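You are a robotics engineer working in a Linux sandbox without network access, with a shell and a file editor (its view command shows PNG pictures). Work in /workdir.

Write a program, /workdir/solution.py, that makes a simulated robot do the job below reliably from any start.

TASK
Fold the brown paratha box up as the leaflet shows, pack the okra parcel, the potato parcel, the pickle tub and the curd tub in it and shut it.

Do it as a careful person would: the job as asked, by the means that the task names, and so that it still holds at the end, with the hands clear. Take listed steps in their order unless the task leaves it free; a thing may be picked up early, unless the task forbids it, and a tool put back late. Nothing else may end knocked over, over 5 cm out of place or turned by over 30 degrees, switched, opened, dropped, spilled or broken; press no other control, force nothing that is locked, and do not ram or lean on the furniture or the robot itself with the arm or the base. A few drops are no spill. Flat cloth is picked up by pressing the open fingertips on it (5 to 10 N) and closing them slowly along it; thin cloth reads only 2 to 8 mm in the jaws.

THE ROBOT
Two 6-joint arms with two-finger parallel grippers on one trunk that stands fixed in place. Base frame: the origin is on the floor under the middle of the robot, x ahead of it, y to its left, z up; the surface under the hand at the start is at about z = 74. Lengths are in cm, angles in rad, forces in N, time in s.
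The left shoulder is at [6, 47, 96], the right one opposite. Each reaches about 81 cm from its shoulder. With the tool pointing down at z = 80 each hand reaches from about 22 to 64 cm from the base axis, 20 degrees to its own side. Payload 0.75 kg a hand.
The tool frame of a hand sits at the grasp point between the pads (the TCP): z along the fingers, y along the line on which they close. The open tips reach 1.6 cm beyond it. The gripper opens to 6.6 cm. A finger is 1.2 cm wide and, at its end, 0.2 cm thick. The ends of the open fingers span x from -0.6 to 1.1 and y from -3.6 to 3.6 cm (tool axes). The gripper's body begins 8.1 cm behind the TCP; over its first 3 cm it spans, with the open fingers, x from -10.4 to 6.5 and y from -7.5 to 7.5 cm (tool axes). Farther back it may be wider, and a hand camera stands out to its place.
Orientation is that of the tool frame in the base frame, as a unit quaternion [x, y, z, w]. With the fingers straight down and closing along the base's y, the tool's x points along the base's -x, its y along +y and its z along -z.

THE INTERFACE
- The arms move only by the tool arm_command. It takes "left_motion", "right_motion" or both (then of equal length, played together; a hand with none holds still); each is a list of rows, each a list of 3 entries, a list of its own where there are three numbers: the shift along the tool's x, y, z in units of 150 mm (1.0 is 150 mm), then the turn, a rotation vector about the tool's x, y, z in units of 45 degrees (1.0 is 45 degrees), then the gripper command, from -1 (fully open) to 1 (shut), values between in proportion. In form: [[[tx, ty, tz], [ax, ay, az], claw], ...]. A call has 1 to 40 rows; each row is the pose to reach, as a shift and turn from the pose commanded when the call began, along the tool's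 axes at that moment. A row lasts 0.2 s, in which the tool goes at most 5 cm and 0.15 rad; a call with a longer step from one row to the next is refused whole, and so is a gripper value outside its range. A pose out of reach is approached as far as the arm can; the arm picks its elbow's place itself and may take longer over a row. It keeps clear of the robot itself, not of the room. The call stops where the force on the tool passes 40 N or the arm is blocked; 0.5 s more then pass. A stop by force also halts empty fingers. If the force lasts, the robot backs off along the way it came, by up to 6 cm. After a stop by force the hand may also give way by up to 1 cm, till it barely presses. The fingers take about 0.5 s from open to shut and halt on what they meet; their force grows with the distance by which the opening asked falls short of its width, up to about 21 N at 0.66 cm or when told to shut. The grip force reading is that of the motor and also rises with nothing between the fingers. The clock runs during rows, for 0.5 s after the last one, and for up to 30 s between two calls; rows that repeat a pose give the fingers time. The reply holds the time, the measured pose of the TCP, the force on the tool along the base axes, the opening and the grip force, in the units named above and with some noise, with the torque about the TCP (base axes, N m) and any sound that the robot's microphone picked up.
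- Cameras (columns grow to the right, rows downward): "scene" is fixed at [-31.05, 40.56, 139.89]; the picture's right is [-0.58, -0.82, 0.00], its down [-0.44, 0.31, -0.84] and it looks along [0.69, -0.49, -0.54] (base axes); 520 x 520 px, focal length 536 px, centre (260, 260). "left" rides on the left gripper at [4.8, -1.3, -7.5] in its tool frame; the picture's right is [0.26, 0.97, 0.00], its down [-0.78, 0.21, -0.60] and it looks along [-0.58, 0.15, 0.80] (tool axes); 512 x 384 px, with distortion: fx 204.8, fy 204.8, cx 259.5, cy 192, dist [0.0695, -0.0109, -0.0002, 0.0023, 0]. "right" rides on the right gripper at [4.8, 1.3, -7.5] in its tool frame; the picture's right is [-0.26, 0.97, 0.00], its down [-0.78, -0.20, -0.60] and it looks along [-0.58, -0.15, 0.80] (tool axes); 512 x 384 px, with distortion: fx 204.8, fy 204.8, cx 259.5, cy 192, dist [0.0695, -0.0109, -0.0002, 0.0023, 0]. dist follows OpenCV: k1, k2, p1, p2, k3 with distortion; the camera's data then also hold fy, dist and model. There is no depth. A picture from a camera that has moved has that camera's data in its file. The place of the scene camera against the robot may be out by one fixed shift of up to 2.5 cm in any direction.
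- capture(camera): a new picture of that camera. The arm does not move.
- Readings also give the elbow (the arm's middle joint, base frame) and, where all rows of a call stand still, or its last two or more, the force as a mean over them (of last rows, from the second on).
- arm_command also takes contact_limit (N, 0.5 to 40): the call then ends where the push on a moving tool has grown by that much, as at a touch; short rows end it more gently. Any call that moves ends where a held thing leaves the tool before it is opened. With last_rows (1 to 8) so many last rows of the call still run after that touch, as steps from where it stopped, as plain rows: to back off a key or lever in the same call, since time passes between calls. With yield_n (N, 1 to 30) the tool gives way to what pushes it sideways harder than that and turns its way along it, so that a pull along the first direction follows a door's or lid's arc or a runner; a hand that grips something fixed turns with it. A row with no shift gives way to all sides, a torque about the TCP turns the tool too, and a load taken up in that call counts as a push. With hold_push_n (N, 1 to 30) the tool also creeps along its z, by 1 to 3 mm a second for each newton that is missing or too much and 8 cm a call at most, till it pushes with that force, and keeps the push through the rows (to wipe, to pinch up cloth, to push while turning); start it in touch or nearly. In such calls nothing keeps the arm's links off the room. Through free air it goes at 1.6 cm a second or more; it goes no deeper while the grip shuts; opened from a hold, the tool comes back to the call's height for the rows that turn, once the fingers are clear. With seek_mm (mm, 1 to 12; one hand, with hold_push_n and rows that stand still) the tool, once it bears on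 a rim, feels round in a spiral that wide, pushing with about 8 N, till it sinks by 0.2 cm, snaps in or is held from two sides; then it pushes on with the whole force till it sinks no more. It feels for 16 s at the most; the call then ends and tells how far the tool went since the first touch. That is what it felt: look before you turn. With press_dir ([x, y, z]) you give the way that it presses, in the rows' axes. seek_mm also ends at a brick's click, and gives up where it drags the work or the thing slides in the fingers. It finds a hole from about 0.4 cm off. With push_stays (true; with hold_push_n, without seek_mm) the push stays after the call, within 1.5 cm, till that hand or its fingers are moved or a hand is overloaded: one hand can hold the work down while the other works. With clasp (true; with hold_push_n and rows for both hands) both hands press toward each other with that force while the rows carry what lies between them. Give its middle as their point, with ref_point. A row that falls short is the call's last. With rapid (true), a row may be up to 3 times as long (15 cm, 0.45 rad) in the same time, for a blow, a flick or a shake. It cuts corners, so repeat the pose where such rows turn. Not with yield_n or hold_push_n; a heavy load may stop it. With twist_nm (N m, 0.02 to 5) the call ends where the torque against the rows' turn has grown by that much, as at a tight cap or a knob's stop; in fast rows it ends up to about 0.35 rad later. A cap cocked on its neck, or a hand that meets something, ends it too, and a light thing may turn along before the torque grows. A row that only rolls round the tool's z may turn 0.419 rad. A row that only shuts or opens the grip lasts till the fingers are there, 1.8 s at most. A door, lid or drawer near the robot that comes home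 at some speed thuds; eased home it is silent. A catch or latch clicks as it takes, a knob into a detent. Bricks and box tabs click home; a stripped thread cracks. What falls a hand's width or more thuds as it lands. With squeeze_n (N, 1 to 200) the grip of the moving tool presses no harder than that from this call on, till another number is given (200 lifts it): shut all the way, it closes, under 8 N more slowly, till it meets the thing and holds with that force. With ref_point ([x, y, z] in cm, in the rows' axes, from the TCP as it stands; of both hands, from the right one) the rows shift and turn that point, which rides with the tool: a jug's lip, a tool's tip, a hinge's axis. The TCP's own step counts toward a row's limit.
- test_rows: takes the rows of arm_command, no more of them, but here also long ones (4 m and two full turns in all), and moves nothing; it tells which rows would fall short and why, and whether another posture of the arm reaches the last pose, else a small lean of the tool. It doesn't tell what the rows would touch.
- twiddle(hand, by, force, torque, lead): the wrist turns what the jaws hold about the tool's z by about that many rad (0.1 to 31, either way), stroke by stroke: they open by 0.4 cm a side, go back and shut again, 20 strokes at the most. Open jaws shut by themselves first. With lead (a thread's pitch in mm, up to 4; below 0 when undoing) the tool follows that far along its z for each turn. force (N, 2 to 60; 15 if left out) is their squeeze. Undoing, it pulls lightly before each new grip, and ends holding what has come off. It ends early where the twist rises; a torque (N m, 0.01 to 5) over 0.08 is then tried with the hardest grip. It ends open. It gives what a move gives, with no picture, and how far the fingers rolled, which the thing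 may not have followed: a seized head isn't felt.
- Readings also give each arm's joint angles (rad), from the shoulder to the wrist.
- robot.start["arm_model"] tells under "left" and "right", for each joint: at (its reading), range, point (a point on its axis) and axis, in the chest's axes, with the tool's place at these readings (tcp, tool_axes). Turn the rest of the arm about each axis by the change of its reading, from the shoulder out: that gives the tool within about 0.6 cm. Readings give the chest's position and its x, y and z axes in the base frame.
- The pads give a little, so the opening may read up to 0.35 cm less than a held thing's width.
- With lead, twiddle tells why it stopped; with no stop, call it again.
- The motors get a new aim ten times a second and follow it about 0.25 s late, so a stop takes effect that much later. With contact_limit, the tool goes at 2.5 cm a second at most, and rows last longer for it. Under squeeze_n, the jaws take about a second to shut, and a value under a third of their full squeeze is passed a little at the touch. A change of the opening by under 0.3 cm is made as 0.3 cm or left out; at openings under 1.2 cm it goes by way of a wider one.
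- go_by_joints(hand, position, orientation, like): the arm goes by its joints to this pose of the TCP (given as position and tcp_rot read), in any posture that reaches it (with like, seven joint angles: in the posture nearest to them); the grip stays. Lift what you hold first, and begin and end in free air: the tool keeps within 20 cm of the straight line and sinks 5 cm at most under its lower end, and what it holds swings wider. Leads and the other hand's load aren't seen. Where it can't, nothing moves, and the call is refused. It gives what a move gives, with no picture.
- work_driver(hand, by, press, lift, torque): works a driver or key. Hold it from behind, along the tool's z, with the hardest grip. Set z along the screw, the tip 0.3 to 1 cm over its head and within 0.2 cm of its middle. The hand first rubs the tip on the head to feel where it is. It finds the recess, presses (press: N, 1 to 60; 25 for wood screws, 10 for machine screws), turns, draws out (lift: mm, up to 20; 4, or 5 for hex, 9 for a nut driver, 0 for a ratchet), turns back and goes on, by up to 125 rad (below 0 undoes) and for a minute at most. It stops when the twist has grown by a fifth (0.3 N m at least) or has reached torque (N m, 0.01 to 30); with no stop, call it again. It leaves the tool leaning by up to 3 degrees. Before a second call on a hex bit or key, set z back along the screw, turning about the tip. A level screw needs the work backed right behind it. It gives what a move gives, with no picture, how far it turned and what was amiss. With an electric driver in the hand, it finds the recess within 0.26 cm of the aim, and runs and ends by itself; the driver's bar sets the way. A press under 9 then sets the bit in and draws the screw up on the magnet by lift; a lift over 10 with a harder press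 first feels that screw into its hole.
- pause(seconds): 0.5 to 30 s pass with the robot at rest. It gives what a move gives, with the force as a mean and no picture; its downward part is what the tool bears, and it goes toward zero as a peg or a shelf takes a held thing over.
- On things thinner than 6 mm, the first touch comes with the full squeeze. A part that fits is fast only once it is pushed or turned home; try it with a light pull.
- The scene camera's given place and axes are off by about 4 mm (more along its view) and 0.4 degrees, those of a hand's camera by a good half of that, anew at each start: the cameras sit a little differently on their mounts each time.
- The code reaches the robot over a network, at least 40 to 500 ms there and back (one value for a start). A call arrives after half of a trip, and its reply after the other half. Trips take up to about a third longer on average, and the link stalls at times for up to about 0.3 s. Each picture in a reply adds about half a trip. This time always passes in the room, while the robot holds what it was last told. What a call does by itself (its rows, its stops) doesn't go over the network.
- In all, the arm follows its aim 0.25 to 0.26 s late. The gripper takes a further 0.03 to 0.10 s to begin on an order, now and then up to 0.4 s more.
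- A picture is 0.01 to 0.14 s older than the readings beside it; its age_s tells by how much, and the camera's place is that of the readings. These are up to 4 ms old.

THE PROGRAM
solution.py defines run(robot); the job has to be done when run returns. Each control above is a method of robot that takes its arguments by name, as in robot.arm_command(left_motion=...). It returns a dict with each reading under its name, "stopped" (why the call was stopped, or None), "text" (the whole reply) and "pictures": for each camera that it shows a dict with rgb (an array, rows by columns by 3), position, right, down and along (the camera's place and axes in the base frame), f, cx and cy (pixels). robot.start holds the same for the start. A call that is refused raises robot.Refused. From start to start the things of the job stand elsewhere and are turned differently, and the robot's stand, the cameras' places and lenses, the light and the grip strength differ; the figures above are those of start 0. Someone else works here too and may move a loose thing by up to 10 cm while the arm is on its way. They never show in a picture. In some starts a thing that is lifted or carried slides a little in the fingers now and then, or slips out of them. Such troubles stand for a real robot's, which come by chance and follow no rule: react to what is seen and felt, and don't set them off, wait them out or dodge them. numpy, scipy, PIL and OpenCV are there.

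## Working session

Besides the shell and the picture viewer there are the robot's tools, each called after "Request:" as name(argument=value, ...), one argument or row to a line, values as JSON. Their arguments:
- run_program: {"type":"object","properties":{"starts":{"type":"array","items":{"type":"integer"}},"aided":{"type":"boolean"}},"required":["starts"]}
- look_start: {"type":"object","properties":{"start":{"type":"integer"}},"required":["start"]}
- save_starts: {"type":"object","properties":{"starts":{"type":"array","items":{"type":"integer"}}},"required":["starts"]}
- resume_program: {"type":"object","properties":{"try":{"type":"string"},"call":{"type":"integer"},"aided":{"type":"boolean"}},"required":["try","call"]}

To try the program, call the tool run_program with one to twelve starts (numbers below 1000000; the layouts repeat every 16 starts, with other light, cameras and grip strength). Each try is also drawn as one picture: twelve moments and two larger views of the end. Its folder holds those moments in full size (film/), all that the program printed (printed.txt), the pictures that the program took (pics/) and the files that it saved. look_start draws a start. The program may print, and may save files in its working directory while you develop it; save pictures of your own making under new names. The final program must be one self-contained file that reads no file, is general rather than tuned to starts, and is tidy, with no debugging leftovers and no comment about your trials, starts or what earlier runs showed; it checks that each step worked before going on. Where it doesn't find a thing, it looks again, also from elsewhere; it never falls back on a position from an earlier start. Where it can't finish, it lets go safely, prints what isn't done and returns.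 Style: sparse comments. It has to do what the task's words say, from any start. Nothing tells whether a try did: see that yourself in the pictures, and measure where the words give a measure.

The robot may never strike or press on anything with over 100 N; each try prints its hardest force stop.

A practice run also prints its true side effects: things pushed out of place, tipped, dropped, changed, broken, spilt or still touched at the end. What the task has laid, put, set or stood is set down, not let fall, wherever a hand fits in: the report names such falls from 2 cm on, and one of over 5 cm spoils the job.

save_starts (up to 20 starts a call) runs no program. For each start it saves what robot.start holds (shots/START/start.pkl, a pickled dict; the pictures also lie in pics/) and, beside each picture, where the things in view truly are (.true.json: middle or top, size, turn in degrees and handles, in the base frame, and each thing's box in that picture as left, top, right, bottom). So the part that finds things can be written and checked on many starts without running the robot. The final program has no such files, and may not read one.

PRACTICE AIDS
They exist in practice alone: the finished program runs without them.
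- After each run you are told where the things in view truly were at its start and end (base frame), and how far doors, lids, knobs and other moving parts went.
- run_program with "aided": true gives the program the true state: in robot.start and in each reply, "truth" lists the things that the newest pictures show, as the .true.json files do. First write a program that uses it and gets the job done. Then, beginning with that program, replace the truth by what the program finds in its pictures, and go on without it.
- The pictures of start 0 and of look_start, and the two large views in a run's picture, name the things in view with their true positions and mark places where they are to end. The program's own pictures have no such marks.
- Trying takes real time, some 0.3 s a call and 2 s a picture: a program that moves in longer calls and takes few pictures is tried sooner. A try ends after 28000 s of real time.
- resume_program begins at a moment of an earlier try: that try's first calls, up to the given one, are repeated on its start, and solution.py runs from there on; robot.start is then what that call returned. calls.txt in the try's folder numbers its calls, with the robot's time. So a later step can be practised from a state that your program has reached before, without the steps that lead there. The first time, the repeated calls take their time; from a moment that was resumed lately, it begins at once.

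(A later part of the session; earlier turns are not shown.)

```bash
cd /workdir/src; cat items.py pack.py; cat ph.py lg.py folds.py t12.py lib.py
```

```text
class Top:
    """A picture cast onto a level plane, in square cells."""

    def __init__(self, view, middle, half, cell):
        self.cell = cell
        self.points = np.mgrid[-half:half:cell, -half:half:cell, 0:1].transpose(1, 2, 3, 0)[:, :, 0] + middle
        pixels = view.project(self.points)
        self.light, self.red, self.yellow = (view.sample(image, pixels) for image in view.colours)
        rays = self.points - view.p
        self.seen = view.sample(view.open, pixels) * (np.hypot(rays[..., 0], rays[..., 1]) < -1.4 * rays[..., 2])
        self.grey = self.tinted(-0.17, -0.24, 0.16) * np.clip(4 * (self.light + 0.1), 0, 1)

    def tinted(self, red, yellow, within):
        return self.seen * np.clip(2 - 1.5 * np.hypot(self.red - red, self.yellow - yellow) / within, 0, 1)

    def stencil(self, heading):
        """Distances from the middle along and across a heading."""
        x, y = np.mgrid[-int(3 / self.cell):int(3 / self.cell) + 1, -int(3 / self.cell):int(3 / self.cell) + 1] * self.cell
        return np.abs(x * math.cos(heading) + y * math.sin(heading)), np.abs(y * math.cos(heading) - x * math.sin(heading))

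    def within(self, margin):
        return np.clip(0.5 + margin / self.cell, 0, 1)

    def mean(self, image, weights):
        return cv2.filter2D(np.float32(image), -1, np.float32(weights / weights.sum()), borderType=cv2.BORDER_CONSTANT)


class Item:
    """A thing to pack. Its place is x, y, the height of its foot and the heading of the label on its top."""

    def __init__(self, name, slot):
        self.name, self.slot, self.place = name, slot, None

    def apart(self, points, place=None):
        """How far points lie outside the thing, as seen from above."""
        place = self.place if place is None else place
        local = np.abs((points[..., :2] - place[:2]) @ rot_z(place[3])[:2, :2]) - self.HALF
        return np.linalg.norm(np.maximum(local, 0), axis=-1) + np.minimum(local.max(-1), 0) - self.RADIUS

    def match(self, view, middle, half, cell, headings):
        top = Top(view, middle, half, cell)
        features = self.features(top)
        scores = np.array([self.likeness(top, *features, *top.stencil(heading)) for heading in headings])
        k, i, j = np.unravel_index(scores.argmax(), scores.shape)
        return scores[k, i, j], top.points[i, j], headings[k]

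    def spot(self, view, near, reach):
        """Looks for the thing round a place whose height it has; tells if it is there."""
        _, middle, heading = self.match(view, near[:3] + self.HEIGHT * UP, reach + 3, 0.25, np.radians(np.arange(0, 180, 15)))
        self.score, middle, heading = self.match(view, middle, 3.5, 0.1, heading + np.radians(np.arange(-10, 11, 2)))
        if self.score > 0.55:
            self.place = vec(*middle[:2], near[2], heading)
        return self.score > 0.55


class Parcel(Item):
    HALF, RADIUS, WIDTH, HEIGHT, TURNS = (2.2, 6.25), 0, 4.4, 2.4, np.radians([0, 180])

    def __init__(self, name, slot, tint):
        super().__init__(name, slot)
        self.tint = tint

    def features(self, top):
        return top.tinted(*self.tint, 0.45), top.grey

    @staticmethod
    def likeness(top, label, foil, u, v):
        inside = top.within(np.minimum(1.6 - u, 1.12 - v))
        rim = top.within(np.minimum(1.95 - u, 1.6 - v)) - inside
        return (top.mean(label, inside) - top.mean(label, rim)) * np.minimum(2 * top.mean(foil, (u < 1.6) * (v > 1.6) * (v < 2.5)), 1)


class Tub(Item):
    HALF, RADIUS, WIDTH, HEIGHT, TURNS = (0, 0), 2.5, 5.0, 2.8, np.radians(np.arange(0, 360, 30))


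class Pickle(Tub):
    @staticmethod
    def features(top):
        return [top.seen * np.clip(3 * (top.red - top.yellow - 0.3), 0, 1), top.seen]

    @staticmethod
    def likeness(top, red, seen, u, v):
        label = top.within(np.minimum(1.9 - u, 0.65 - v))
        return top.mean(red, top.within(2.45 - np.hypot(u, v)) - label) * top.mean(seen - red, label)


class Curd(Tub):
    def features(self, top):
        paper = cv2.morphologyEx(top.light, cv2.MORPH_CLOSE, np.ones((2 * int(0.5 / top.cell) + 1,) * 2))
        white = top.tinted(-0.17, -0.24, 0.16) * np.clip(5 * (paper - 0.2), 0, 1)
        ink = np.clip((paper - top.light - 0.03) / 0.12, 0, 1)
        gx, gy = np.gradient(top.light, top.cell)
        outline = np.zeros_like(ink)
        for x, y in map(polar, range(0, 360, 15)):
            step = cv2.dilate(np.float32(np.clip(np.abs(x * gx + y * gy) / (np.hypot(gx, gy) + 0.03), 0, 1) ** 4), np.ones((2, 2)))
            outline += np.roll(step, np.round(-self.RADIUS / top.cell * vec(x, y)).astype(int), (0, 1)) / 24
        return white * ink, white * (1 - ink), np.minimum(outline / 0.5, 1)

    @staticmethod
    def likeness(top, ink, white, outline, u, v):
        text = top.within(np.minimum(1.85 - u, 0.6 - v))
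        lid = top.within(2.4 - np.hypot(u, v)) - text
        return 1.3 * top.mean(ink, text) * top.mean(white, lid) ** 2 * outline


def order():
    return [Parcel("okra parcel", (0, -5.8, 90), (-0.82, 0.34)), Parcel("potato parcel", (0, 0.05, 90), (0.44, 0.5)),
            Pickle("pickle tub", (3.7, 5.5, 0)), Curd("curd tub", (-3.7, 5.5, 0))]


class Shut(Work):
    """Lifts the lid over from behind, then spans it with the open fingers, which bend its flap in behind the front wall."""

    title, tries = "shut the lid with its flaps inside", 3
    options = [(0,), (12,), (24,), (-12,)]
    shapes = [{}, {"back wall": 90, "lid": 20}]
    SWING = [(25, 10, 16), (45, 14, 14), (65, 16, 11), (80, 18, 9), (90, 20, 8), (90, 35, 9), (90, 50, 12), (90, 62, 14.5)]

    @staticmethod
    def hinge(card, skew):
        return Crease(card, (0, -9.95), (0, -1), 1, skew)

    @staticmethod
    def spanning(k, lid, lean, gap, off=0.15):
        return k.pose(1, *on_lid(90, lid, 14.52, off), lean, gap)

    def tucking(self, k, lid, flap):
        along, down = vec(4.8, 0.2) + 3.2 * polar(flap)
        return self.spanning(k, lid, math.degrees(math.atan2(down, along)) + lid - 90, math.hypot(along, down))

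    def lifting(self, k, wall, lid):
        """The way of the shut fingers down behind the lid, in under it and up with it."""
        swing = [station for station in self.SWING if sum(station[:2]) > min(wall + lid + 5, 135)]
        under = on_lid(wall, lid, swing[0][2], 3)
        if wall + lid < 30:
            under = vec(21, np.clip(on_lid(wall, lid, 19.22)[1] - 1.2, 0.5, 1.5))
        entry = [k.pose(0, *place, -50, 0) for place in ((29.5, 16), (29, max(3, under[1])), under)]
        return entry, [k.pose(1, *on_lid(w, l, d, 0.15), -50 + 0.6 * max(0, w + l - 125), 0) for w, l, d in swing]

    def poses(self, card, skew):
        k, slid = self.hinge(card, skew), self.hinge(card.posed(card.place + card.towards(0, 3)), skew)
        entry, swing = self.lifting(k, 18, 0)
        look = Crease(card, (-5, -4), (0, -1), 1).pose(0, 0, 18, 0, 0)
        ways = [look] + entry + swing[::2] + [self.spanning(slid, 62, -34, FULL_GAP), self.tucking(slid, 81, 100), self.spanning(slid, 90, 0, 3)]
        return [("right", p, R) for p, R, _ in ways]

    def observe(self, lid, low=45):
        self.card["back wall"], self.card["lid"] = 90, lid
        self.shop.touched({"back wall": (low, 96), "lid": (15, 99), "lid flap": (25, 99)})
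        return self.shop.track("left") > 0.5

    def done(self):
        return self.card["back wall"] + self.card["lid"] > 173

    def do(self, skew):
        rig, card, shop = self.rig, self.card, self.shop
        k = self.hinge(card, skew)
        entry, swing = self.lifting(k, card["back wall"], card["lid"])
        shop.fly("right", *entry[0])
        shop.fly("left", *shop.vantage("left", card.at(0, 3, 3), card.at(-9, 26, 22)))
        self.go(*entry[1:], squeeze_n=200, within=0.3)
        card["back wall"], card["lid"] = 90, 52
        self.move(*swing, step=1.5)
        self.move(*(self.spanning(k, 62, -34, gap) for gap in (0, 3, FULL_GAP)))
        card.state[:2] += card.towards(0, 2)[:2]
        if not self.observe(52, 84):
            raise Balked
        k = self.hinge(card, skew)
        self.go(*(self.spanning(k, lid, lean, FULL_GAP) for lid, lean in ((62, -34), (66, -10), (70, 5))), step=0.8)
        for stations in (((70, 75), (70, 90), (70, 105), (70, 113)), ((75, 113), (80, 113)), ((81, 100),)):
            self.move(*(self.tucking(k, *station) for station in stations), step=0.3)
        self.move(*(self.spanning(k, *station) for station in ((82, 12, 5.6), (82, -8, 5.6), (85, -5, 3), (90, 0, 3))), step=0.6)
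        self.move(*[self.spanning(k, 90, 0, 3)] * 2, push=-8 * UP)
        card["lid flap"] = 86
        self.move(self.spanning(k, 90, 0, 3, 2), step=1)
        self.move(self.spanning(k, 90, 0, 3, 14))

    def check(self, option):
        return self.observe(90) and self.done()


class Pack(Shut):
    """Carries the things into the box; what one hand cannot bring there is first set down between the hands."""

    title, shapes = "pack the box", [{}, {"back wall": 90}]
    GRASPS = list(itertools.product((0, 12, 24, -12), (0, 10, -10, 20, -20)))
    SPOTS = np.mgrid[24:53:2.0, -22:23:2.0].reshape(2, -1).T
    SEARCH = [(45, 14), (42, -6), (42, 32), (58, 8), (36, -26), (30, 10)]

    def __init__(self, shop, items):
        super().__init__(shop)
        self.items, self.overview = items, None

    def liking(self, places):
        return np.minimum(-31 - places[:, 1], 0) / 4

    def slot(self, item, card):
        x, y, heading = item.slot
        return vec(*card.at(x, y, 0.2), card.heading + math.radians(heading))

    def poses(self, card, skew):
        return super().poses(card, skew) + [("right", *self.hold(self.slot(item, card), skew, 0)) for item in self.items[:2]]

    def packed(self, item):
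        if item.place is None:
            return False
        off = item.place - self.slot(item, self.card)
        return np.abs(off[:2] @ rot_z(self.card.heading)[:2, :2]).max() < 1.1 and (isinstance(item, Tub) or abs(math.sin(off[3])) < 0.2)

    def check(self, option):
        return all(map(self.packed, self.items))

    @staticmethod
    def hold(places, skew, tilt):
        """The pose of a hand that holds a thing at this place, with the fingers leaning sideways and along their closing line."""
        R = rot_z(places[..., 3] - math.pi / 2) @ rot_about(0, math.radians(tilt)) @ DOWN @ rot_y(math.radians(skew))
        return places[..., :3] + 1.1 * UP - R @ vec(0.3, 0, 1.55), R

    def in_box(self, points):
        """How far points lie inside the walls of the box."""
        return 9.45 - np.abs((points[..., :2] - self.card.centre[:2]) @ rot_z(self.card.heading)[:2, :2]).max(-1)

    def free(self, item, points):
        """How far points are from the other things and the walls of the box."""
        others = [other.apart(points) for other in self.items if other is not item and other.place is not None]
        return np.minimum.reduce(others + [np.abs(self.in_box(points))])

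    def ease(self, hand, item, places):
        """For each grasp and place: the merit of the best way round to hold the thing, and the place turned that way."""
        arm = self.rig.arms[hand]
        turned = places[:, None] + item.TURNS[:, None] * (0, 0, 0, 1)
        tips = np.array([(x * (item.WIDTH / 2 + 0.7), y * 0.7, 0) for x in (1, -1) for y in (1, -1)])
        room = self.free(item, turned[..., None, :3] + tips @ rot_z(-turned[..., 3])).min(-1) + 0.5
        merit = []
        for skew, tilt in self.GRASPS:
            p, R = self.hold(turned, skew, tilt)
            slack = np.minimum.reduce([arm.slack(p, R), arm.slack(p + 7 * UP, R), room, np.ones_like(room)])
            spin = np.abs(arm.joints_for(p, R)[0][..., 5])
            merit.append(slack - 1 + 4 * np.minimum(slack - 0.2, 0) - 0.1 * spin - abs(skew) / 120 - abs(tilt) / 25)
        return np.max(merit, -1), turned[np.arange(len(places)), np.argmax(merit, -1)]

    def leg(self, hand, item, sources, targets):
        """The merits of carries from a place to places, or from places to a place, and a function that gives one of them."""
        (take, sources), (put, targets) = self.ease(hand, item, sources), self.ease(hand, item, targets)
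        merit, grasp = (take + put).max(0), (take + put).argmax(0)
        return merit, lambda k: (hand, self.GRASPS[grasp[k]], sources[grasp[k], k % sources.shape[1]], targets[grasp[k], k % targets.shape[1]])

    def spots(self, item):
        """Places on the bare table where a thing can be set down."""
        headings = np.radians(np.arange(0, 180, 30) if isinstance(item, Parcel) else [0])
        places = np.array([(x, y, TABLE, heading) for x, y in self.SPOTS for heading in headings])
        outline = np.mgrid[-1:2, -1:1.1:0.5, 0:1].reshape(3, -1).T * vec(*np.add(item.HALF, item.RADIUS) + (1.5, 0.7), 0)
        points = places[:, None, :3] + outline @ rot_z(-places[:, 3])
        room, view = self.shop.room, self.overview
        pixels = view.project(points)
        covered = (view.sample(view.clear, pixels) - view.sample(view.bare, pixels)).mean(1)
        slack = np.minimum.reduce([room.clearance(points), points[..., 0].min(1) - room.edge, self.free(item, points).min(1) - 1,
                                   -2 - self.in_box(points).max(1), 2 - 6 * covered])
        return places[slack > 0], np.minimum(slack[slack > 0], 1.5) / 2

    def route(self, item):
        """The next carry of a thing: hand, grasp, and where it is taken and set down."""
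        here, slot = item.place[None], self.slot(item, self.card)[None]
        merit, carry = max((self.leg(hand, item, here, slot) for hand in HANDS), key=lambda leg: leg[0][0])
        best, way = merit[0], carry(0)
        if best < -2:
            spots, liking = self.spots(item)
            for giver, taker in (HANDS, HANDS[::-1]) if len(spots) else ():
                merit, carry = self.leg(giver, item, here, spots)
                merit = merit + self.leg(taker, item, spots, slot)[0] + liking - 1
                if merit.max() > best:
                    best, way = merit.max(), carry(merit.argmax())
        if best < -12:
            raise Trouble("the hands do not reach the " + item.name)
        return way

    def foot(self, point):
        return TABLE + (0.2 if self.in_box(point) > 0 else 0.4 if self.shop.room.clearance(point[None] * (1, 1, 0) + TABLE * UP) < -1 else 0)

    def sight(self, item, view, near, reach):
        if not item.spot(view, vec(*near[:2], self.foot(near[:3])), reach):
            return False
        return item.spot(view, vec(*item.place[:2], self.foot(item.place[:3])), 0.5)

    def find(self, item):
        """Looks for a thing round where it was last seen, then all over the table."""
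        shop = self.shop
        for x, y in ([] if item.place is None else [item.place[:2]]) + self.SEARCH + [self.card.centre[:2]]:
            hand, target = HANDS[int(y < -12)], vec(x, y, TABLE + 2)
            self.rig.park(HANDS[hand == "left"], shop.over)
            shop.fly(hand, *shop.vantage(hand, target, target + (-10, 5 if hand == "left" else -5, 22)))
            self.overview = shop.eyes.view(hand)
            found = [other for other in self.items if (other is item or not self.packed(other)) and self.sight(other, self.overview, target, 27)]
            if item in found:
                return
        raise Trouble("the %s was not found" % item.name)

    def fetch(self, item):
        """Hovers over a thing till it is where the hand expects it, and carries it on."""
        rig, shop = self.rig, self.shop
        hand, grasp, source, target = self.route(item)
        p, R = self.hold(source, *grasp)
        rig.park(HANDS[hand == "left"], shop.over)
        shop.fly(hand, p + 8 * UP, R, 6.2)
        if not self.sight(item, shop.eyes.view(hand), source, 12):
            return self.find(item)
        turn = wrap(2 * (item.place[3] - source[3])) / 2 if isinstance(item, Parcel) else 0
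        if np.linalg.norm(item.place[:2] - source[:2]) > 1.3 or abs(turn) > 0.15:
            return None
        p, R = self.hold(vec(*item.place[:3], source[3] + turn), *grasp)
        self.go((p + 3 * UP, R), hand=hand)
        self.go((p, R), hand=hand, step=1.5, within=0.25)
        rig.grip(hand, 0, squeeze_n=5)
        rig.grip(hand, 0)
        arrived = self.bring(hand, item, *self.hold(target, *grasp))
        if not arrived:
            self.bring(hand, item, p, R)
        p, R = rig.goal(hand)
        rig.grip(hand, min(rig.gap(hand) + 1.0, FULL_GAP))
        self.move((p + 3 * UP, R), (p + 8 * UP, R, 6.2), hand=hand)
        item.place = target if arrived else vec(*p[:2], *item.place[2:])
        if not (arrived and self.sight(item, shop.eyes.view(hand), target, 6)):
            self.find(item)

    def holds(self, hand, item):
        return item.WIDTH - 0.9 < self.rig.gap(hand) < item.WIDTH + 0.7

    def bring(self, hand, item, p, R):
        """Lifts the held thing no higher than need be and sets it down at a pose; tells if nothing went amiss."""
        rig = self.rig
        height = 7.5 if self.in_box(np.linspace(rig.goal(hand)[0], p, 12)).max() > -8 else 4.6
        return (self.holds(hand, item) and rig.fly(hand, p + 4 * UP, R, 0, p[2] + height, carrying=True)
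                and rig.go(hand, (p + 3.1 * UP, R), carrying=True) and self.holds(hand, item)
                and rig.move(hand, (p + 0.05 * UP, R), step=0.8, carrying=True))

    def do(self, skew):
        for item in self.items:
            for _ in range(9):
                if item.place is None:
                    self.find(item)
                if self.packed(item):
                    break
                try:
                    self.fetch(item)
                except Balked:
                    self.shop.withdraw()
                    self.find(item)
            else:
                raise Trouble("could not pack the " + item.name)
#!/usr/bin/env python3
"""ph.py run starts step(ck number) [regex]: event lines of one step"""
import sys,re,glob
run=int(sys.argv[1]); k=int(sys.argv[3]); pat=sys.argv[4] if len(sys.argv)>4 else "^[A-Z]"
ds=sorted(glob.glob("/workdir/runs/%03d_start*"%run),key=lambda d:int(d.split("start")[1]))
for d in ds:
    s=d.split("start")[1]
    if sys.argv[2]!="all" and s not in sys.argv[2].split(","): continue
    ck=0; print("==",s)
    for l in open(d+"/log.txt"):
        if l.startswith("CK"): ck=int(l.split()[1]); continue
        l=re.sub(r"  +"," ",l.strip()).replace("[ ","[").replace(" ]","]")
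        if ck==k and re.search(pat,l):
            if l.startswith("BALK"): l="BALK "+l.split()[1]+" "+" ".join(re.findall(r"line (\d+, in \w+)",l))+" "+(re.findall(r"'\s*((?:self|if|shop|rig)[^']{0,50})",l)+[""])[0]
            if l.startswith("SEE"): l=re.sub(r"share (\S+) \[.*?\] \S+ err",r"\1",l)
            print(l[:int(sys.argv[5]) if len(sys.argv)>5 else 170])
#!/usr/bin/env python3
"""lg.py run start from to [angles regex]: compact call log in the box frame"""
import sys,re,glob,math,numpy as np
d=glob.glob("/workdir/runs/%03d_start%s"%(int(sys.argv[1]),sys.argv[2]))[0]
a,b=int(sys.argv[3]),int(sys.argv[4]); keep=sys.argv[5].split(",") if len(sys.argv)>5 else None
num=lambda s:np.array([float(v) for v in re.findall(r"-?\d+\.?\d*(?:e-?\d+)?",s)])
for l in open(d+"/log.txt"):
    l=re.sub(r"  +"," ",l.strip())
    m=re.match(r"(\d+) t([\d.]+) (\w) (\d+) at \[(.*?)\] err \[(.*?)\] \[(.*?)\] F \[(.*?)\] gap (\S+) (\S+) ?(.*?)(?:\| \[(.*?)\] (\S+) (.*))?$",l)
    if m:
        n=int(m[1])
        if not a<=n<=b: continue
        c=num(m[12]) if m[12] else np.array([0,0,74]); h=math.radians(float(m[13] or 0)); B=np.array([[math.cos(h),math.sin(h),0],[-math.sin(h),math.cos(h),0],[0,0,1]])
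        p=B@(num(m[5])-(c[0],c[1],74)); e=B@num(m[6]); F=B@num(m[8])
        ang=" ".join(w for w in (m[14] or "").split() if keep is None or w.split("=")[0] in keep or "=" not in w)
        ex=re.sub(r"stopped in row (\d+) \(.*?\): the (held|force|push|\w+).*",r"STOP\1:\2",m[11])
        f=lambda v,k:",".join("%.*f"%(k,x) for x in v)
        print(n,m[3]+m[4],f(p,1),"e"+f(e,1),"F"+f(F,0),"g%s/%.0f"%(m[9],float(m[10])),ex[:40],"|",f(c[:2],1),m[13],ang)
    else:
        m=re.match(r"[A-Z]+ (\d+)",l)
        if m and a<=int(m[1])<=b: print(l[:150])
#!/usr/bin/env python3
"""folds.py run starts step: one line per fold stroke"""
import sys,re,glob
run=int(sys.argv[1]); ks=[int(k) for k in sys.argv[3].split(",")]
for d in sorted(glob.glob("/workdir/runs/%03d_start*"%run),key=lambda d:int(d.split("start")[1])):
    s=d.split("start")[1]
    if sys.argv[2]!="all" and s not in sys.argv[2].split(","): continue
    ck=0; out=[]; cur=None; L=open(d+"/log.txt").read().split("\n")
    for i,l in enumerate(L):
        if l.startswith("CK"): ck=int(l.split()[1])
        if ck not in ks: continue
        if l.startswith("BALK"): out.append("BALK"+l.split()[1])
        m=re.match(r"TAKE (\d+) (.*) rest (\d+) inside (\S+) depth (\S+) skew (\S+)",l)
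        if m:
            sh="".join(w[0] for w in m[2].split()); 
            ang=lambda l:float((re.findall(r" %s=(-?\d+)(?: |$)"%sh,l)+["0"])[0])
            r0=ang(L[i-1]); peak=0; to="-"
            for j in range(i+1,len(L)):
                if L[j].startswith("BEND"): to=L[j].split()[-1]
                if L[j][:1].isdigit(): peak=max(peak,ang(L[j])); last=ang(L[j])
                if re.match("SEE|BALK|TAKE|CK",L[j]): break
            out.append("%s@%s[k%s i%s d%s] %s/%.0f>%s/%.0f>%.0f"%(sh,m[1],m[6],m[4],m[5],m[3],r0,to,peak,last))
    print("==",s," | ".join(out))
from lib import *
run,i=int(sys.argv[1]),int(sys.argv[2]); ims=[]
for n in sys.argv[3].split(","):
    f=sorted(glob.glob(f"/workdir/runs/{run:03d}_start{i}/p*.pkl"),key=lambda f:abs(int(f[-8:-4])-int(n)))[0]
    v,d=view_of(f,i); c=Card(); c.state=d["state"]
    im=draw(c,v,true_state(c,d["truth"]),float(sys.argv[5]) if len(sys.argv)>5 else 1.0,[c.state]); cv2.putText(im,f[-8:-4],(5,20),0,0.6,(255,255,0),2); ims.append(im)
sheet(ims,int(sys.argv[4]) if len(sys.argv)>4 else 3)
"""Offline harness."""
import os, sys, pickle, glob, time, json
D = os.path.dirname(os.path.abspath(__file__))
for _f in os.environ.get("PARTS", "kin.py rig.py see.py eyes.py room.py shop.py works.py items.py pack.py job.py").split():
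    if os.path.exists(f"{D}/{_f}"): exec(compile(open(f"{D}/{_f}").read(), _f, "exec"))
np.set_printoptions(precision=2, suppress=True, linewidth=200)
def start(i): return pickle.load(open(f"/workdir/shots/{i % 16}/start.pkl", "rb"))
class Fake:
    def __init__(s, i): s.start = start(i)
def load(f):
    d = pickle.load(open(f, "rb"))
    if d["pic"]["rgb"].ndim < 3: d["pic"]["rgb"] = cv2.imdecode(d["pic"]["rgb"], 1)
    return d
def true_state(card, T):
    b = T["brown paratha box"]; s = np.zeros(len(card.state))
    s[:2] = b["centre"][:2]; s[5] = wrap(math.radians(b["yaw"] + 180))
    for n in card.NAMES[1:]:
        if n in T: s[card.index(n)] = math.radians(T[n].get("now", 0))
    return s
def replay(run, i, last=20):
    fs = sorted(glob.glob(f"/workdir/runs/{run:03d}_start{i}/p*.pkl"))[:last]
    ds = [load(f) for f in fs]
    rig = Rig(Fake(i)); E = Eyes(rig)
    for h in HANDS: rig.arms[h].error = ds[-1]["error"][h]
    E.card.state = ds[-1]["state"]
    V = [View(d["pic"], rig.arms[d["pic"]["camera"]], E.tints[d["pic"]["camera"]]) for d in ds if d["pic"]["camera"] in HANDS]
    return rig, E, V, ds[-1]["truth"]
def view_of(f, i):
    d = load(f); h = d["pic"]["camera"]; arm = Arm(h, start(i)); arm.error = d["error"][h]
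    return View(d["pic"], arm, d["tints"].astype(float)), d
def draw(card, view, state=None, scale=1.5, extra=()):
    im = cv2.resize(view.rgb[:, :, ::-1] * (0.6 + 0.4 * view.clear[..., None]), None, fx=scale, fy=scale, interpolation=cv2.INTER_CUBIC).clip(0, 255).astype(np.uint8)
    for s, col in [(card.state if state is None else state, (0, 255, 0))] + [(e, (0, 0, 255)) for e in extra]:
        for q in card.outline_in(view, s)[1]: cv2.circle(im, tuple(int(v) for v in np.round((q + .5) * scale - .5)), 1, col, -1)
    return im[::-1, ::-1].copy()
def sheet(ims, cols, out="/workdir/v/m.png"):
    ims = list(ims) + [ims[0] * 0] * (-len(ims) % cols)
    cv2.imwrite(out, np.vstack([np.hstack(ims[i:i + cols]) for i in range(0, len(ims), cols)]))
```

```bash
cd /workdir/runs; ls | tail -20; ls 065_start0 | grep -v '^p[0-9]' ; head -c 1500 065_start0/calls.txt; nproc; free -g | head -2; df -h /workdir | tail -1
```

```text
063_start13
063_start2
063_start3
063_start4
063_start5
063_start7
063_start8
064_start1
065_start0
065_start10
065_start11
065_start13
065_start2
065_start3
065_start4
065_start5
065_start6
065_start7
065_start8
065_start9
calls.txt
ck1.pkl
ck10.pkl
ck11.pkl
ck2.pkl
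ck3.pkl
ck4.pkl
ck5.pkl
ck6.pkl
ck7.pkl
ck8.pkl
ck9.pkl
film
film.png
log.txt
pics
printed.txt
solution.py
1 0.1 s capture
2 0.2 s capture
3 1.7 s arm_command
4 3.9 s arm_command
5 4.0 s capture
6 7.6 s arm_command
7 7.7 s capture
8 13.9 s arm_command
9 13.9 s capture
10 15.8 s arm_command
11 15.8 s capture
12 22.1 s arm_command
13 22.1 s capture
14 28.4 s arm_command
15 28.5 s capture
16 31.7 s arm_command
17 31.8 s capture
18 38.1 s arm_command
19 38.1 s capture
20 40.0 s arm_command
21 40.0 s capture
22 43.8 s arm_command
23 46.1 s arm_command
24 46.2 s capture
25 48.5 s arm_command
26 48.6 s capture
27 51.6 s arm_command
28 51.6 s capture
29 55.0 s arm_command
30 55.1 s capture
31 57.0 s arm_command
32 57.1 s capture
33 59.6 s arm_command
34 59.7 s capture
35 64.9 s arm_command
36 65.0 s capture
37 69.3 s arm_command
38 69.4 s capture
39 74.0 s arm_command
40 74.1 s capture
41 78.7 s arm_command
42 81.2 s arm_command
43 81.3 s capture
44 83.0 s arm_command
45 83.8 s arm_command
46 84.6 s arm_command
47 85.3 s arm_command
48 86.3 s arm_command
49 87.3 s arm_command
50 88.1 s arm_command
51 88.9 s arm_command
52 89.7 s arm_command
53 90.5 s arm_command
54 91.6 s arm_command
55 93.2 s arm_command
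56 95.1 s arm_command
57 97.0 s arm_command
58 98.4 s arm_command
59 102.7 s arm_command
60 102.8 s capture
61 104.6 s arm_command
62 105.4 s arm_command
63 106.3 s arm_command
64 107.1 s arm_command
65 108.0 s arm_command
66 109.0 s arm_command
67 110.2 s arm_command
68 112.3 s arm_command
69 113.9 s arm_command
70 115.2 s arm_command
71 117.1 s arm_command
72 121.5 s arm_command
73 1212
               total        used        free      shared  buff/cache   available
Mem:               3           0           3           0           0           3
/dev/vda        252G  3.2G   79G   4% /
```

```bash
cd /workdir/src; grep -h "^CK" ../runs/065_start0/log.txt; for s in 2 4 8; do grep -h "^CK" ../runs/065_start$s/log.txt | tail -1; done; ./folds.py 65 all 6
```

```text
CK 1 call 40 t 74 real 102 next sides
CK 2 call 176 t 271 real 435 next ears
CK 3 call 274 t 439 real 760 next inner_wall
CK 4 call 334 t 528 real 921 next front_wall
CK 5 call 365 t 570 real 990 next roll
CK 6 call 457 t 689 real 1188 next lid_flaps
CK 7 call 666 t 996 real 1683 next back_ears
CK 8 call 685 t 1031 real 1741 next back_wall
CK 9 call 720 t 1087 real 1819 next pack
CK 10 call 874 t 1308 real 2091 next shut
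CK 11 call 883 t 1328 real 2110 next 
CK 11 call 1019 t 1855 real 2845 next 
CK 10 call 938 t 1900 real 2958 next shut
CK 11 call 1113 t 1698 real 2897 next 
== 0 llw@479[k0 i1.6 d0.15] 0/0>51/47>19 | llw@493[k0 i2.4 d1.68] 21/17>90/87>43 | llw@506[k0 i3.8 d3.43] 48/42>174/167>95 | lf@537[k0 i2.0 d0.09] 0/0>0/0>0 | lf@551[k0 i1.8 d0.10] 0/0>39/38>14 | lf@564[k0 i1.9 d1.17] 15/11>84/55>28 | lf@580[k0 i2.8 d2.54] 34/27>82/66>33 | lf@591[k0 i3.0 d2.89] 39/33>120/119>61 | rlw@624[k0 i1.7 d0.15] 0/1>51/50>22 | rlw@638[k0 i2.4 d1.83] 23/19>89/86>43 | rlw@653[k0 i3.0 d3.12] 43/42>175/166>96
== 2 llw@502[k10 i1.3 d0.01] 0/0>0/0>0 | llw@514[k20 i1.2 d0.14] 0/0>-/0>0 | llw@525[k10 i1.8 d0.18] 0/0>0/0>0 | llw@537[k10 i1.5 d0.17] 0/0>15/13>0 | llw@553[k20 i1.5 d0.05] 0/0>15/14>0 | llw@568[k10 i1.9 d0.12] 0/0>15/13>0 | llw@582[k20 i1.6 d0.10] 0/0>39/38>14 | llw@595[k20 i1.9 d0.96] 12/14>78/59>26 | llw@608[k10 i2.5 d1.71] 22/24>172/156>132 | BALK621 | llw@652[k20 i2.3 d4.29] 112/90>172/157>93 | lf@671[k0 i1.6 d0.11] 0/2>51/52>23 | lf@681[k0 i2.3 d1.69] 22/23>118/121>65 | rlw@701[k10 i1.4 d0.11] 0/1>15/13>0 | rlw@712[k20 i1.6 d0.06] 0/0>51/52>22 | rlw@722[k0 i2.5 d1.60] 21/22>174/158>92
== 3 lf@604[k0 i1.4 d-0.02] 0/0>0/0>0 | lf@615[k0 i1.6 d0.07] 0/0>51/50>20 | lf@627[k0 i2.4 d1.57] 21/20>120/121>62 | llw@683[k20 i1.8 d0.10] 0/0>15/14>0 | llw@710[k20 i1.5 d0.12] 0/0>51/50>21 | BALK749
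== 4 llw@491[k0 i2.0 d0.15] 0/0>0/0>0 | llw@505[k0 i1.4 d0.01] 0/0>-/0>0 | llw@515[k0 i2.9 d2.50] 33/0>174/1>1 | llw@534[k0 i4.1 d3.78] 56/0>173/1>1 | llw@552[k0 i3.9 d3.87] 60/1>174/1>1 | llw@569[k10 i4.0 d3.89] 60/0>174/0>0 | llw@586[k0 i3.8 d3.74] 56/0>173/0>0 | llw@605[k0 i4.1 d3.89] 57/0>174/1>1 | llw@624[k10 i4.4 d4.05] 62/0>173/0>0 | llw@641[k0 i4.3 d3.95] 60/0>174/1>1 | BALK652
== 5 llw@508[k10 i1.7 d0.09] 0/0>51/46>18 | llw@518[k10 i2.2 d1.49] 20/18>89/90>46 | llw@534[k10 i3.2 d3.21] 46/46>172/166>95 | lf@568[k0 i1.2 d-0.05] 0/0>-/0>0 | lf@579[k0 i2.0 d0.08] 0/0>0/0>0 | lf@592[k0 i1.7 d0.12] 0/0>15/14>0 | lf@604[k10 i1.7 d0.07] 0/0>39/38>14 | lf@619[k0 i1.9 d1.04] 14/14>68/76>37 | lf@633[k10 i2.8 d2.68] 37/37>121/127>66 | rlw@666[k0 i1.7 d0.07] 0/0>15/1>1 | rlw@679[k0 i1.6 d0.09] 0/1>51/51>22 | rlw@689[k0 i2.5 d1.78] 24/21>174/158>91
== 6 llw@577[k0 i1.9 d0.32] 0/0>39/35>13 | llw@590[k0 i1.9 d1.40] 15/13>87/76>36 | llw@617[k0 i3.2 d3.10] 40/34>175/164>93 | BALK636
== 7 llw@558[k10 i1.8 d0.29] 0/0>15/12>0 | llw@572[k10 i1.5 d0.25] 0/0>15/12>0 | llw@586[k10 i1.6 d0.25] 0/0>15/11>0 | llw@597[k20 i1.5 d0.31] 0/0>51/45>18 | llw@610[k20 i1.3 d1.42] 18/18>72/59>28 | llw@622[k20 i2.6 d2.21] 28/26>175/158>92 | lf@661[k0 i2.0 d0.27] 0/0>51/48>20 | lf@675[k0 i2.5 d1.81] 21/18>84/77>37 | lf@687[k0 i2.9 d3.11] 41/37>119/124>68 | rlw@706[k10 i1.5 d0.22] 0/0>27/25>7 | rlw@721[k10 i1.6 d0.66] 6/7>48/53>24 | rlw@734[k0 i2.2 d1.76] 22/24>175/155>88 | BALK754
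== 8 llw@597[k0 i1.9 d0.15] 0/1>51/49>20 | llw@609[k0 i2.4 d1.77] 22/20>76/81>41 | llw@622[k0 i3.0 d2.88] 39/40>174/166>95 | lf@646[k10 i1.7 d0.11] 0/0>27/26>11 | lf@659[k0 i1.6 d0.67] 7/11>49/60>28 | lf@669[k0 i2.3 d1.53] 20/28>119/126>67 | rlw@701[k0 i1.3 d0.13] 0/0>-/0>0 | rlw@713[k0 i1.5 d0.13] 0/0>15/14>0 | rlw@726[k0 i1.6 d0.12] 0/0>0/0>0 | rlw@736[k10 i1.5 d0.15] 0/0>15/14>0 | rlw@747[k0 i1.6 d0.16] 0/0>15/14>0 | rlw@762[k0 i1.7 d0.10] 0/0>0/0>0 | rlw@775[k10 i1.6 d0.14] 0/0>15/14>0 | rlw@786[k0 i1.5 d0.16] 0/0>15/14>0 | rlw@801[k10 i1.6 d0.11] 0/0>0/0>0 | rlw@813[k0 i1.6 d0.12] 0/0>0/0>0 | BALK816
== 9 
== 10 llw@491[k20 i1.7 d0.08] 0/0>51/48>20 | llw@503[k20 i2.4 d1.50] 20/19>173/156>88 | lf@544[k0 i1.9 d0.07] 0/1>0/0>0 | lf@558[k0 i1.8 d0.08] 0/0>0/0>0 | lf@570[k0 i1.7 d0.11] 0/0>0/0>0 | lf@582[k10 i1.7 d0.09] 0/0>51/52>22 | lf@592[k10 i2.4 d1.61] 21/19>120/120>63 | rlw@625[k0 i1.5 d0.04] 0/1>51/52>20 | rlw@635[k0 i2.5 d1.51] 20/19>173/157>89
== 11 llw@482[k0 i1.9 d0.15] 0/0>27/27>13 | llw@512[k0 i1.3 d0.75] 9/0>72/13>13 | llw@524[k0 i2.6 d2.28] 30/11>90/49>22 | llw@538[k0 i3.6 d3.24] 45/22>75/47>23 | llw@549[k0 i2.8 d2.33] 30/21>90/67>32 | llw@563[k0 i3.3 d3.25] 46/30>175/157>87 | BALK581
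== 13 llw@648[k0 i1.8 d0.08] 0/1>27/27>14 | llw@663[k0 i1.9 d0.69] 7/14>64/67>32 | llw@677[k0 i2.7 d2.19] 30/30>174/163>95 | lf@716[k0 i1.8 d0.03] 0/0>51/51>22 | lf@729[k0 i2.1 d1.58] 22/21>64/67>32 | lf@740[k0 i2.6 d2.12] 29/32>119/120>63 | rlw@759[k0 i1.7 d0.06] 0/0>15/15>3 | rlw@773[k10 i1.7 d0.02] 0/3>51/51>22 | rlw@786[k10 i2.3 d1.75] 22/21>172/154>88 | rlw@804[k0 i4.2 d4.54] 88/88>175/172>172 | BALK812 | BALK822
```

```bash
cd /workdir/src; grep -h "^CK" ../runs/064_start1/log.txt; ./lg.py 65 6 615 640 llw,lf,rlw,bw,l; ./lg.py 65 11 560 585 llw,lf,rlw,bw,l
```

```text
CK 1 call 40 t 74 real 120 next sides
CK 2 call 180 t 281 real 572 next ears
CK 3 call 253 t 416 real 881 next inner_wall
CK 4 call 312 t 498 real 1073 next front_wall
CK 5 call 379 t 588 real 1264 next roll
CK 6 call 555 t 842 real 1837 next lid_flaps
CK 7 call 866 t 1297 real 2825 next back_ears
CK 8 call 889 t 1340 real 2915 next back_wall
CK 9 call 915 t 1381 real 2994 next 
615 r1 9.3,-24.9,2.2 e0.1,0.1,0.0 F2,3,-4 g6.5/0  | 42.3,-2.9 -20 llw=36
616 r2 9.1,-25.1,1.7 e-0.1,-0.0,-0.0 F-0,-2,1 g6.5/0  | 42.3,-2.9 -20 llw=35
617 r2 9.0,-25.2,1.4 e-0.2,-0.1,-0.3 F2,3,8 g6.5/0  | 42.3,-2.9 -20 llw=34
TAKE 617 left lid wing rest 40 inside 3.2 depth 3.10 skew 0
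618 r5 8.5,-25.2,1.6 e-0.4,-0.2,-0.4 F7,6,14 g5.63/0  | 42.1,-2.9 -20 llw=54
619 r4 8.2,-25.1,1.8 e-0.3,-0.2,-0.4 F6,3,17 g5.24/0  | 42.1,-2.9 -20 llw=64
620 r4 7.8,-25.1,2.0 e-0.3,-0.2,-0.4 F6,3,18 g4.87/0  | 42.1,-2.9 -20 llw=74
621 r4 7.2,-25.1,2.0 e-0.4,-0.1,-0.4 F5,3,22 g4.06/0  | 42.1,-2.9 -20 llw=89
622 r4 6.9,-25.1,2.0 e-0.2,-0.2,-0.4 F2,-2,26 g3.61/0  | 42.1,-2.9 -20 llw=98
623 r4 6.1,-25.0,2.0 e-0.3,-0.1,-0.4 F2,-0,28 g3.11/0  | 42.1,-2.9 -20 llw=113
624 r4 5.5,-25.0,1.9 e-0.4,-0.1,-0.5 F2,0,27 g2.58/0  | 42.1,-2.9 -20 llw=128
625 r4 5.2,-25.0,1.6 e-0.3,-0.2,-0.5 F5,1,23 g1.88/0  | 42.1,-3.0 -20 llw=140
626 r4 5.1,-25.0,1.5 e-0.2,-0.2,-0.4 F3,-1,29 g1.48/0  | 42.1,-3.0 -20 llw=150
627 r4 5.0,-25.0,1.2 e-0.2,-0.2,-0.4 F5,-1,28 g0.92/0  | 42.1,-3.0 -20 llw=162
628 r4 4.9,-25.0,1.2 e-0.1,-0.2,-0.2 F5,-1,27 g0.76/27  | 42.1,-3.0 -20 llw=164
BEND 628 to 175
629 r25 8.0,-24.7,18.6 e-0.4,0.0,0.1 F2,4,-2 g6.5/0  | 35.0,-0.3 -21 61 bw=-3 llw=93 l=-5
SEE 630 r share 0.26 [40.36 -2.02] -21 err [ 5.36 -1.72] 0.2 lfe=67/76 llw=106/93
631 r11 8.5,-24.5,24.3 e-0.3,-0.4,0.3 F3,-5,-1 g6.52/0  | 58.7,-1.3 -81 82 bw=-9 llw=93 l=-13
SEE 632 r share 0.16 [57.49 9.54] -53 err [-1.21 10.84] 28.0 bw=1/-9 l=1/-13 ls=79/72 lfe=67/76 llw=97/93
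633 r4 21.9,14.5,24.4 e-0.1,0.2,0.4 F7,4,-1 g6.52/0  | 67.4,-2.3 -177 105 bw=-12 llw=93 l=-28 MOVED leaflet [72.8, -17.8, 87.3] y-109 t0
SEE 634 r share 0.11 [42.35 9.35] -42 err [-25.05 11.65] 135.3 bw=1/-11 l=1/-28 ls=79/72 lfe=67/76 llw=97/93
635 r7 8.2,-24.9,24.0 e-0.4,-0.4,-0.1 F7,-5,-2 g6.5/0  | 57.7,7.4 -84 55 bw=-3 llw=93 l=-16
SEE 636 r share 0.18 [55.83 9.03] -49 err [-2.07 1.93] 34.6 l=0/-16 ls=79/72 lfe=67/76 llw=97/93
FAIL 636 lid_flaps Trouble('the box was lost from sight')
BALK 636 [' File "solution.py", line 966, in hover', ' self.watch(hand)', ' ~~~~~~~~~~^^^^^^', ' File "solution.py", line 941, in watch']
PLAN 636 set the back ears square here (-25, -12, 25) slack -3.9 room -3.9
PLAN 636 set the back ears square here (-25, -12, 25) slack -3.9 room -3.9
PLAN 636 set the back ears square here (-25, -12, 25) slack -3.9 room -3.9
FAIL 636 back_ears Trouble('there is no place for the box at which the hands reach to set the back ears square')
BALK 636 [' ~~~~~~~~~~~~~~~~~~~^^^^^^^^^^^^^^^^^^^^^', ' File "solution.py", line 996, in carry_out', ' option = self.approach(work)', ' File "solutio
PLAN 636 raise the back wall here (-25, 0) slack -3.9 room -3.9
PLAN 636 raise the back wall here (-25, 0) slack -3.9 room -3.9
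PLAN 636 raise the back wall here (-25, 0) slack -3.9 room -3.9
FAIL 636 back_wall Trouble('there is no place for the box at which the hands reach to raise the back wall')
BALK 636 [' ~~~~~~~~~~~~~~~~~~~^^^^^^^^^^^^^^^^^^^^^', ' File "solution.py", line 996, in carry_out', ' option = self.approach(work)', ' File "solutio
PLAN 636 pack the box here (0,) slack -13.6 room -3.9
PLAN 636 pack the box here (0,) slack -13.6 room -3.9
PLAN 636 pack the box here (0,) slack -13.6 room -3.9
FAIL 636 pack Trouble('there is no place for the box at which the hands reach to pack the box')
BALK 636 [' ~~~~~~~~~~~~~~~~~~~^^^^^^^^^^^^^^^^^^^^^^^^^^', ' File "solution.py", line 996, in carry_out', ' option = self.approach(work)', ' File "so
PLAN 636 shut the lid with its flaps inside here (0,) slack -13.6 room -3.9
PLAN 636 shut the lid with its flaps inside here (0,) slack -13.6 room -3.9
PLAN 636 shut the lid with its flaps inside here (0,) slack -13.6 room -3.9
FAIL 636 shut Trouble('there is no place for the box at which the hands reach to shut the lid with its flaps inside')
BALK 636 [' ~~~~~~~~~~~~~~~~~~~^^^^^^^^^^^^^^^^^', ' File "solution.py", line 996, in carry_out', ' option = self.approach(work)', ' File "solution.py
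560 r1 9.8,-24.6,1.8 e-0.2,-0.1,-0.3 F3,3,-3 g6.53/0  | 47.7,-6.5 -35 llw=30
561 r1 10.0,-24.6,2.3 e0.0,-0.1,0.1 F1,1,-4 g6.53/0  | 47.7,-6.5 -35 llw=30
562 r2 10.2,-24.3,2.1 e0.2,0.3,0.3 F-0,0,2 g6.53/0  | 47.7,-6.5 -35 llw=30
563 r2 10.0,-24.6,1.6 e0.0,-0.1,-0.2 F1,0,4 g6.51/0  | 47.7,-6.5 -35 llw=30
TAKE 563 left lid wing rest 46 inside 3.3 depth 3.25 skew 0
564 r5 9.6,-24.8,1.8 e-0.1,-0.3,-0.2 F7,6,13 g5.78/6  | 47.5,-6.4 -35 llw=41
565 r5 9.2,-24.8,2.0 e-0.0,-0.3,-0.2 F7,3,12 g5.02/2  | 47.5,-6.4 -35 llw=56
566 r5 8.6,-24.8,2.1 e-0.1,-0.3,-0.2 F5,2,16 g4.05/0  | 47.5,-6.4 -35 llw=76
567 r4 8.1,-24.8,2.1 e-0.0,-0.3,-0.2 F5,4,18 g3.56/0  | 47.5,-6.4 -35 llw=87
568 r4 7.3,-24.8,2.2 e-0.2,-0.2,-0.3 F3,0,27 g2.94/0  | 47.5,-6.4 -35 llw=105
569 r4 6.7,-24.8,1.9 e-0.2,-0.2,-0.4 F4,-2,25 g2.32/0  | 47.5,-6.4 -35 llw=121
570 r4 6.5,-24.7,1.7 e-0.2,-0.2,-0.4 F2,-2,25 g1.65/0  | 47.4,-6.4 -35 llw=131
571 r4 6.4,-24.7,1.5 e-0.1,-0.2,-0.4 F1,-4,28 g1.19/0  | 47.4,-6.4 -35 llw=142
572 r4 6.2,-24.7,1.3 e-0.1,-0.2,-0.3 F3,-2,30 g0.86/0  | 47.4,-6.4 -35 llw=153
573 r4 6.2,-24.7,1.3 e0.1,-0.2,-0.1 F3,-3,30 g0.7/17  | 47.4,-6.4 -35 llw=157
BEND 573 to 175
574 r25 9.6,-24.2,18.9 e0.1,-0.2,0.3 F1,4,-1 g6.53/0  | 41.9,-2.8 -38 60 bw=-3 llw=87 l=-4
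SEE 575 r share 0.24 [47.35 7.89] -22 err [ 5.45 10.69] 16.4 lbe=72/64 llw=100/87
576 r9 11.2,-23.0,24.5 e0.3,-0.0,0.5 F4,-4,-2 g6.53/0  | 66.2,-10.6 -100 77 bw=-2 llw=87 l=-3
SEE 577 r share 0.20 [61.42 1.51] -65 err [-4.78 12.11] 34.5 lbe=72/64 llw=95/87
578 r5 25.3,-3.7,24.5 e0.0,0.2,0.5 F9,0,0 g6.56/1  | 76.7,-16.3 -160 81 bw=4 llw=87 l=2
SEE 579 r share 0.15 [50.2 5.26] -50 err [-26.5 21.66] 109.5 lbe=72/64 llw=97/87
580 r7 6.8,-24.9,23.8 e-0.2,-0.2,-0.2 F-8,6,1 g6.53/0  | 64.3,0.2 -89 54 bw=-2 llw=87 l=-4
SEE 581 r share 0.17 [63.67 2.49] -68 err [-0.63 2.29] 21.0 lbe=71/64 llw=97/87
FAIL 581 lid_flaps Trouble('the box was lost from sight')
BALK 581 [' File "solution.py", line 966, in hover', ' self.watch(hand)', ' ~~~~~~~~~~^^^^^^', ' File "solution.py", line 941, in watch']
PLAN 581 set the back ears square here (-25, -12, 25) slack -6.7 room -7.7
PLAN 581 set the back ears square here (-25, -12, 25) slack -6.7 room -7.7
PLAN 581 set the back ears square here (-25, -12, 25) slack -6.7 room -7.7
FAIL 581 back_ears Trouble('there is no place for the box at which the hands reach to set the back ears square')
BALK 581 [' ~~~~~~~~~~~~~~~~~~~^^^^^^^^^^^^^^^^^^^^^', ' File "solution.py", line 996, in carry_out', ' option = self.approach(work)', ' File "solutio
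PLAN 581 raise the back wall here (-25, 0) slack -6.7 room -7.7
PLAN 581 raise the back wall here (-25, 0) slack -6.7 room -7.7
PLAN 581 raise the back wall here (-25, 0) slack -6.7 room -7.7
FAIL 581 back_wall Trouble('there is no place for the box at which the hands reach to raise the back wall')
BALK 581 [' ~~~~~~~~~~~~~~~~~~~^^^^^^^^^^^^^^^^^^^^^', ' File "solution.py", line 996, in carry_out', ' option = self.approach(work)', ' File "solutio
PLAN 581 pack the box here (0,) slack -15.8 room -7.7
PLAN 581 pack the box here (0,) slack -15.8 room -7.7
PLAN 581 pack the box here (0,) slack -15.8 room -7.7
FAIL 581 pack Trouble('there is no place for the box at which the hands reach to pack the box')
BALK 581 [' ~~~~~~~~~~~~~~~~~~~^^^^^^^^^^^^^^^^^^^^^^^^^^', ' File "solution.py", line 996, in carry_out', ' option = self.approach(work)', ' File "so
PLAN 581 shut the lid with its flaps inside here (0,) slack -15.8 room -7.7
PLAN 581 shut the lid with its flaps inside here (0,) slack -15.8 room -7.7
PLAN 581 shut the lid with its flaps inside here (0,) slack -15.8 room -7.7
FAIL 581 shut Trouble('there is no place for the box at which the hands reach to shut the lid with its flaps inside')
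BALK 581 [' ~~~~~~~~~~~~~~~~~~~^^^^^^^^^^^^^^^^^', ' File "solution.py", line 996, in carry_out', ' option = self.approach(work)', ' File "solution.py
```

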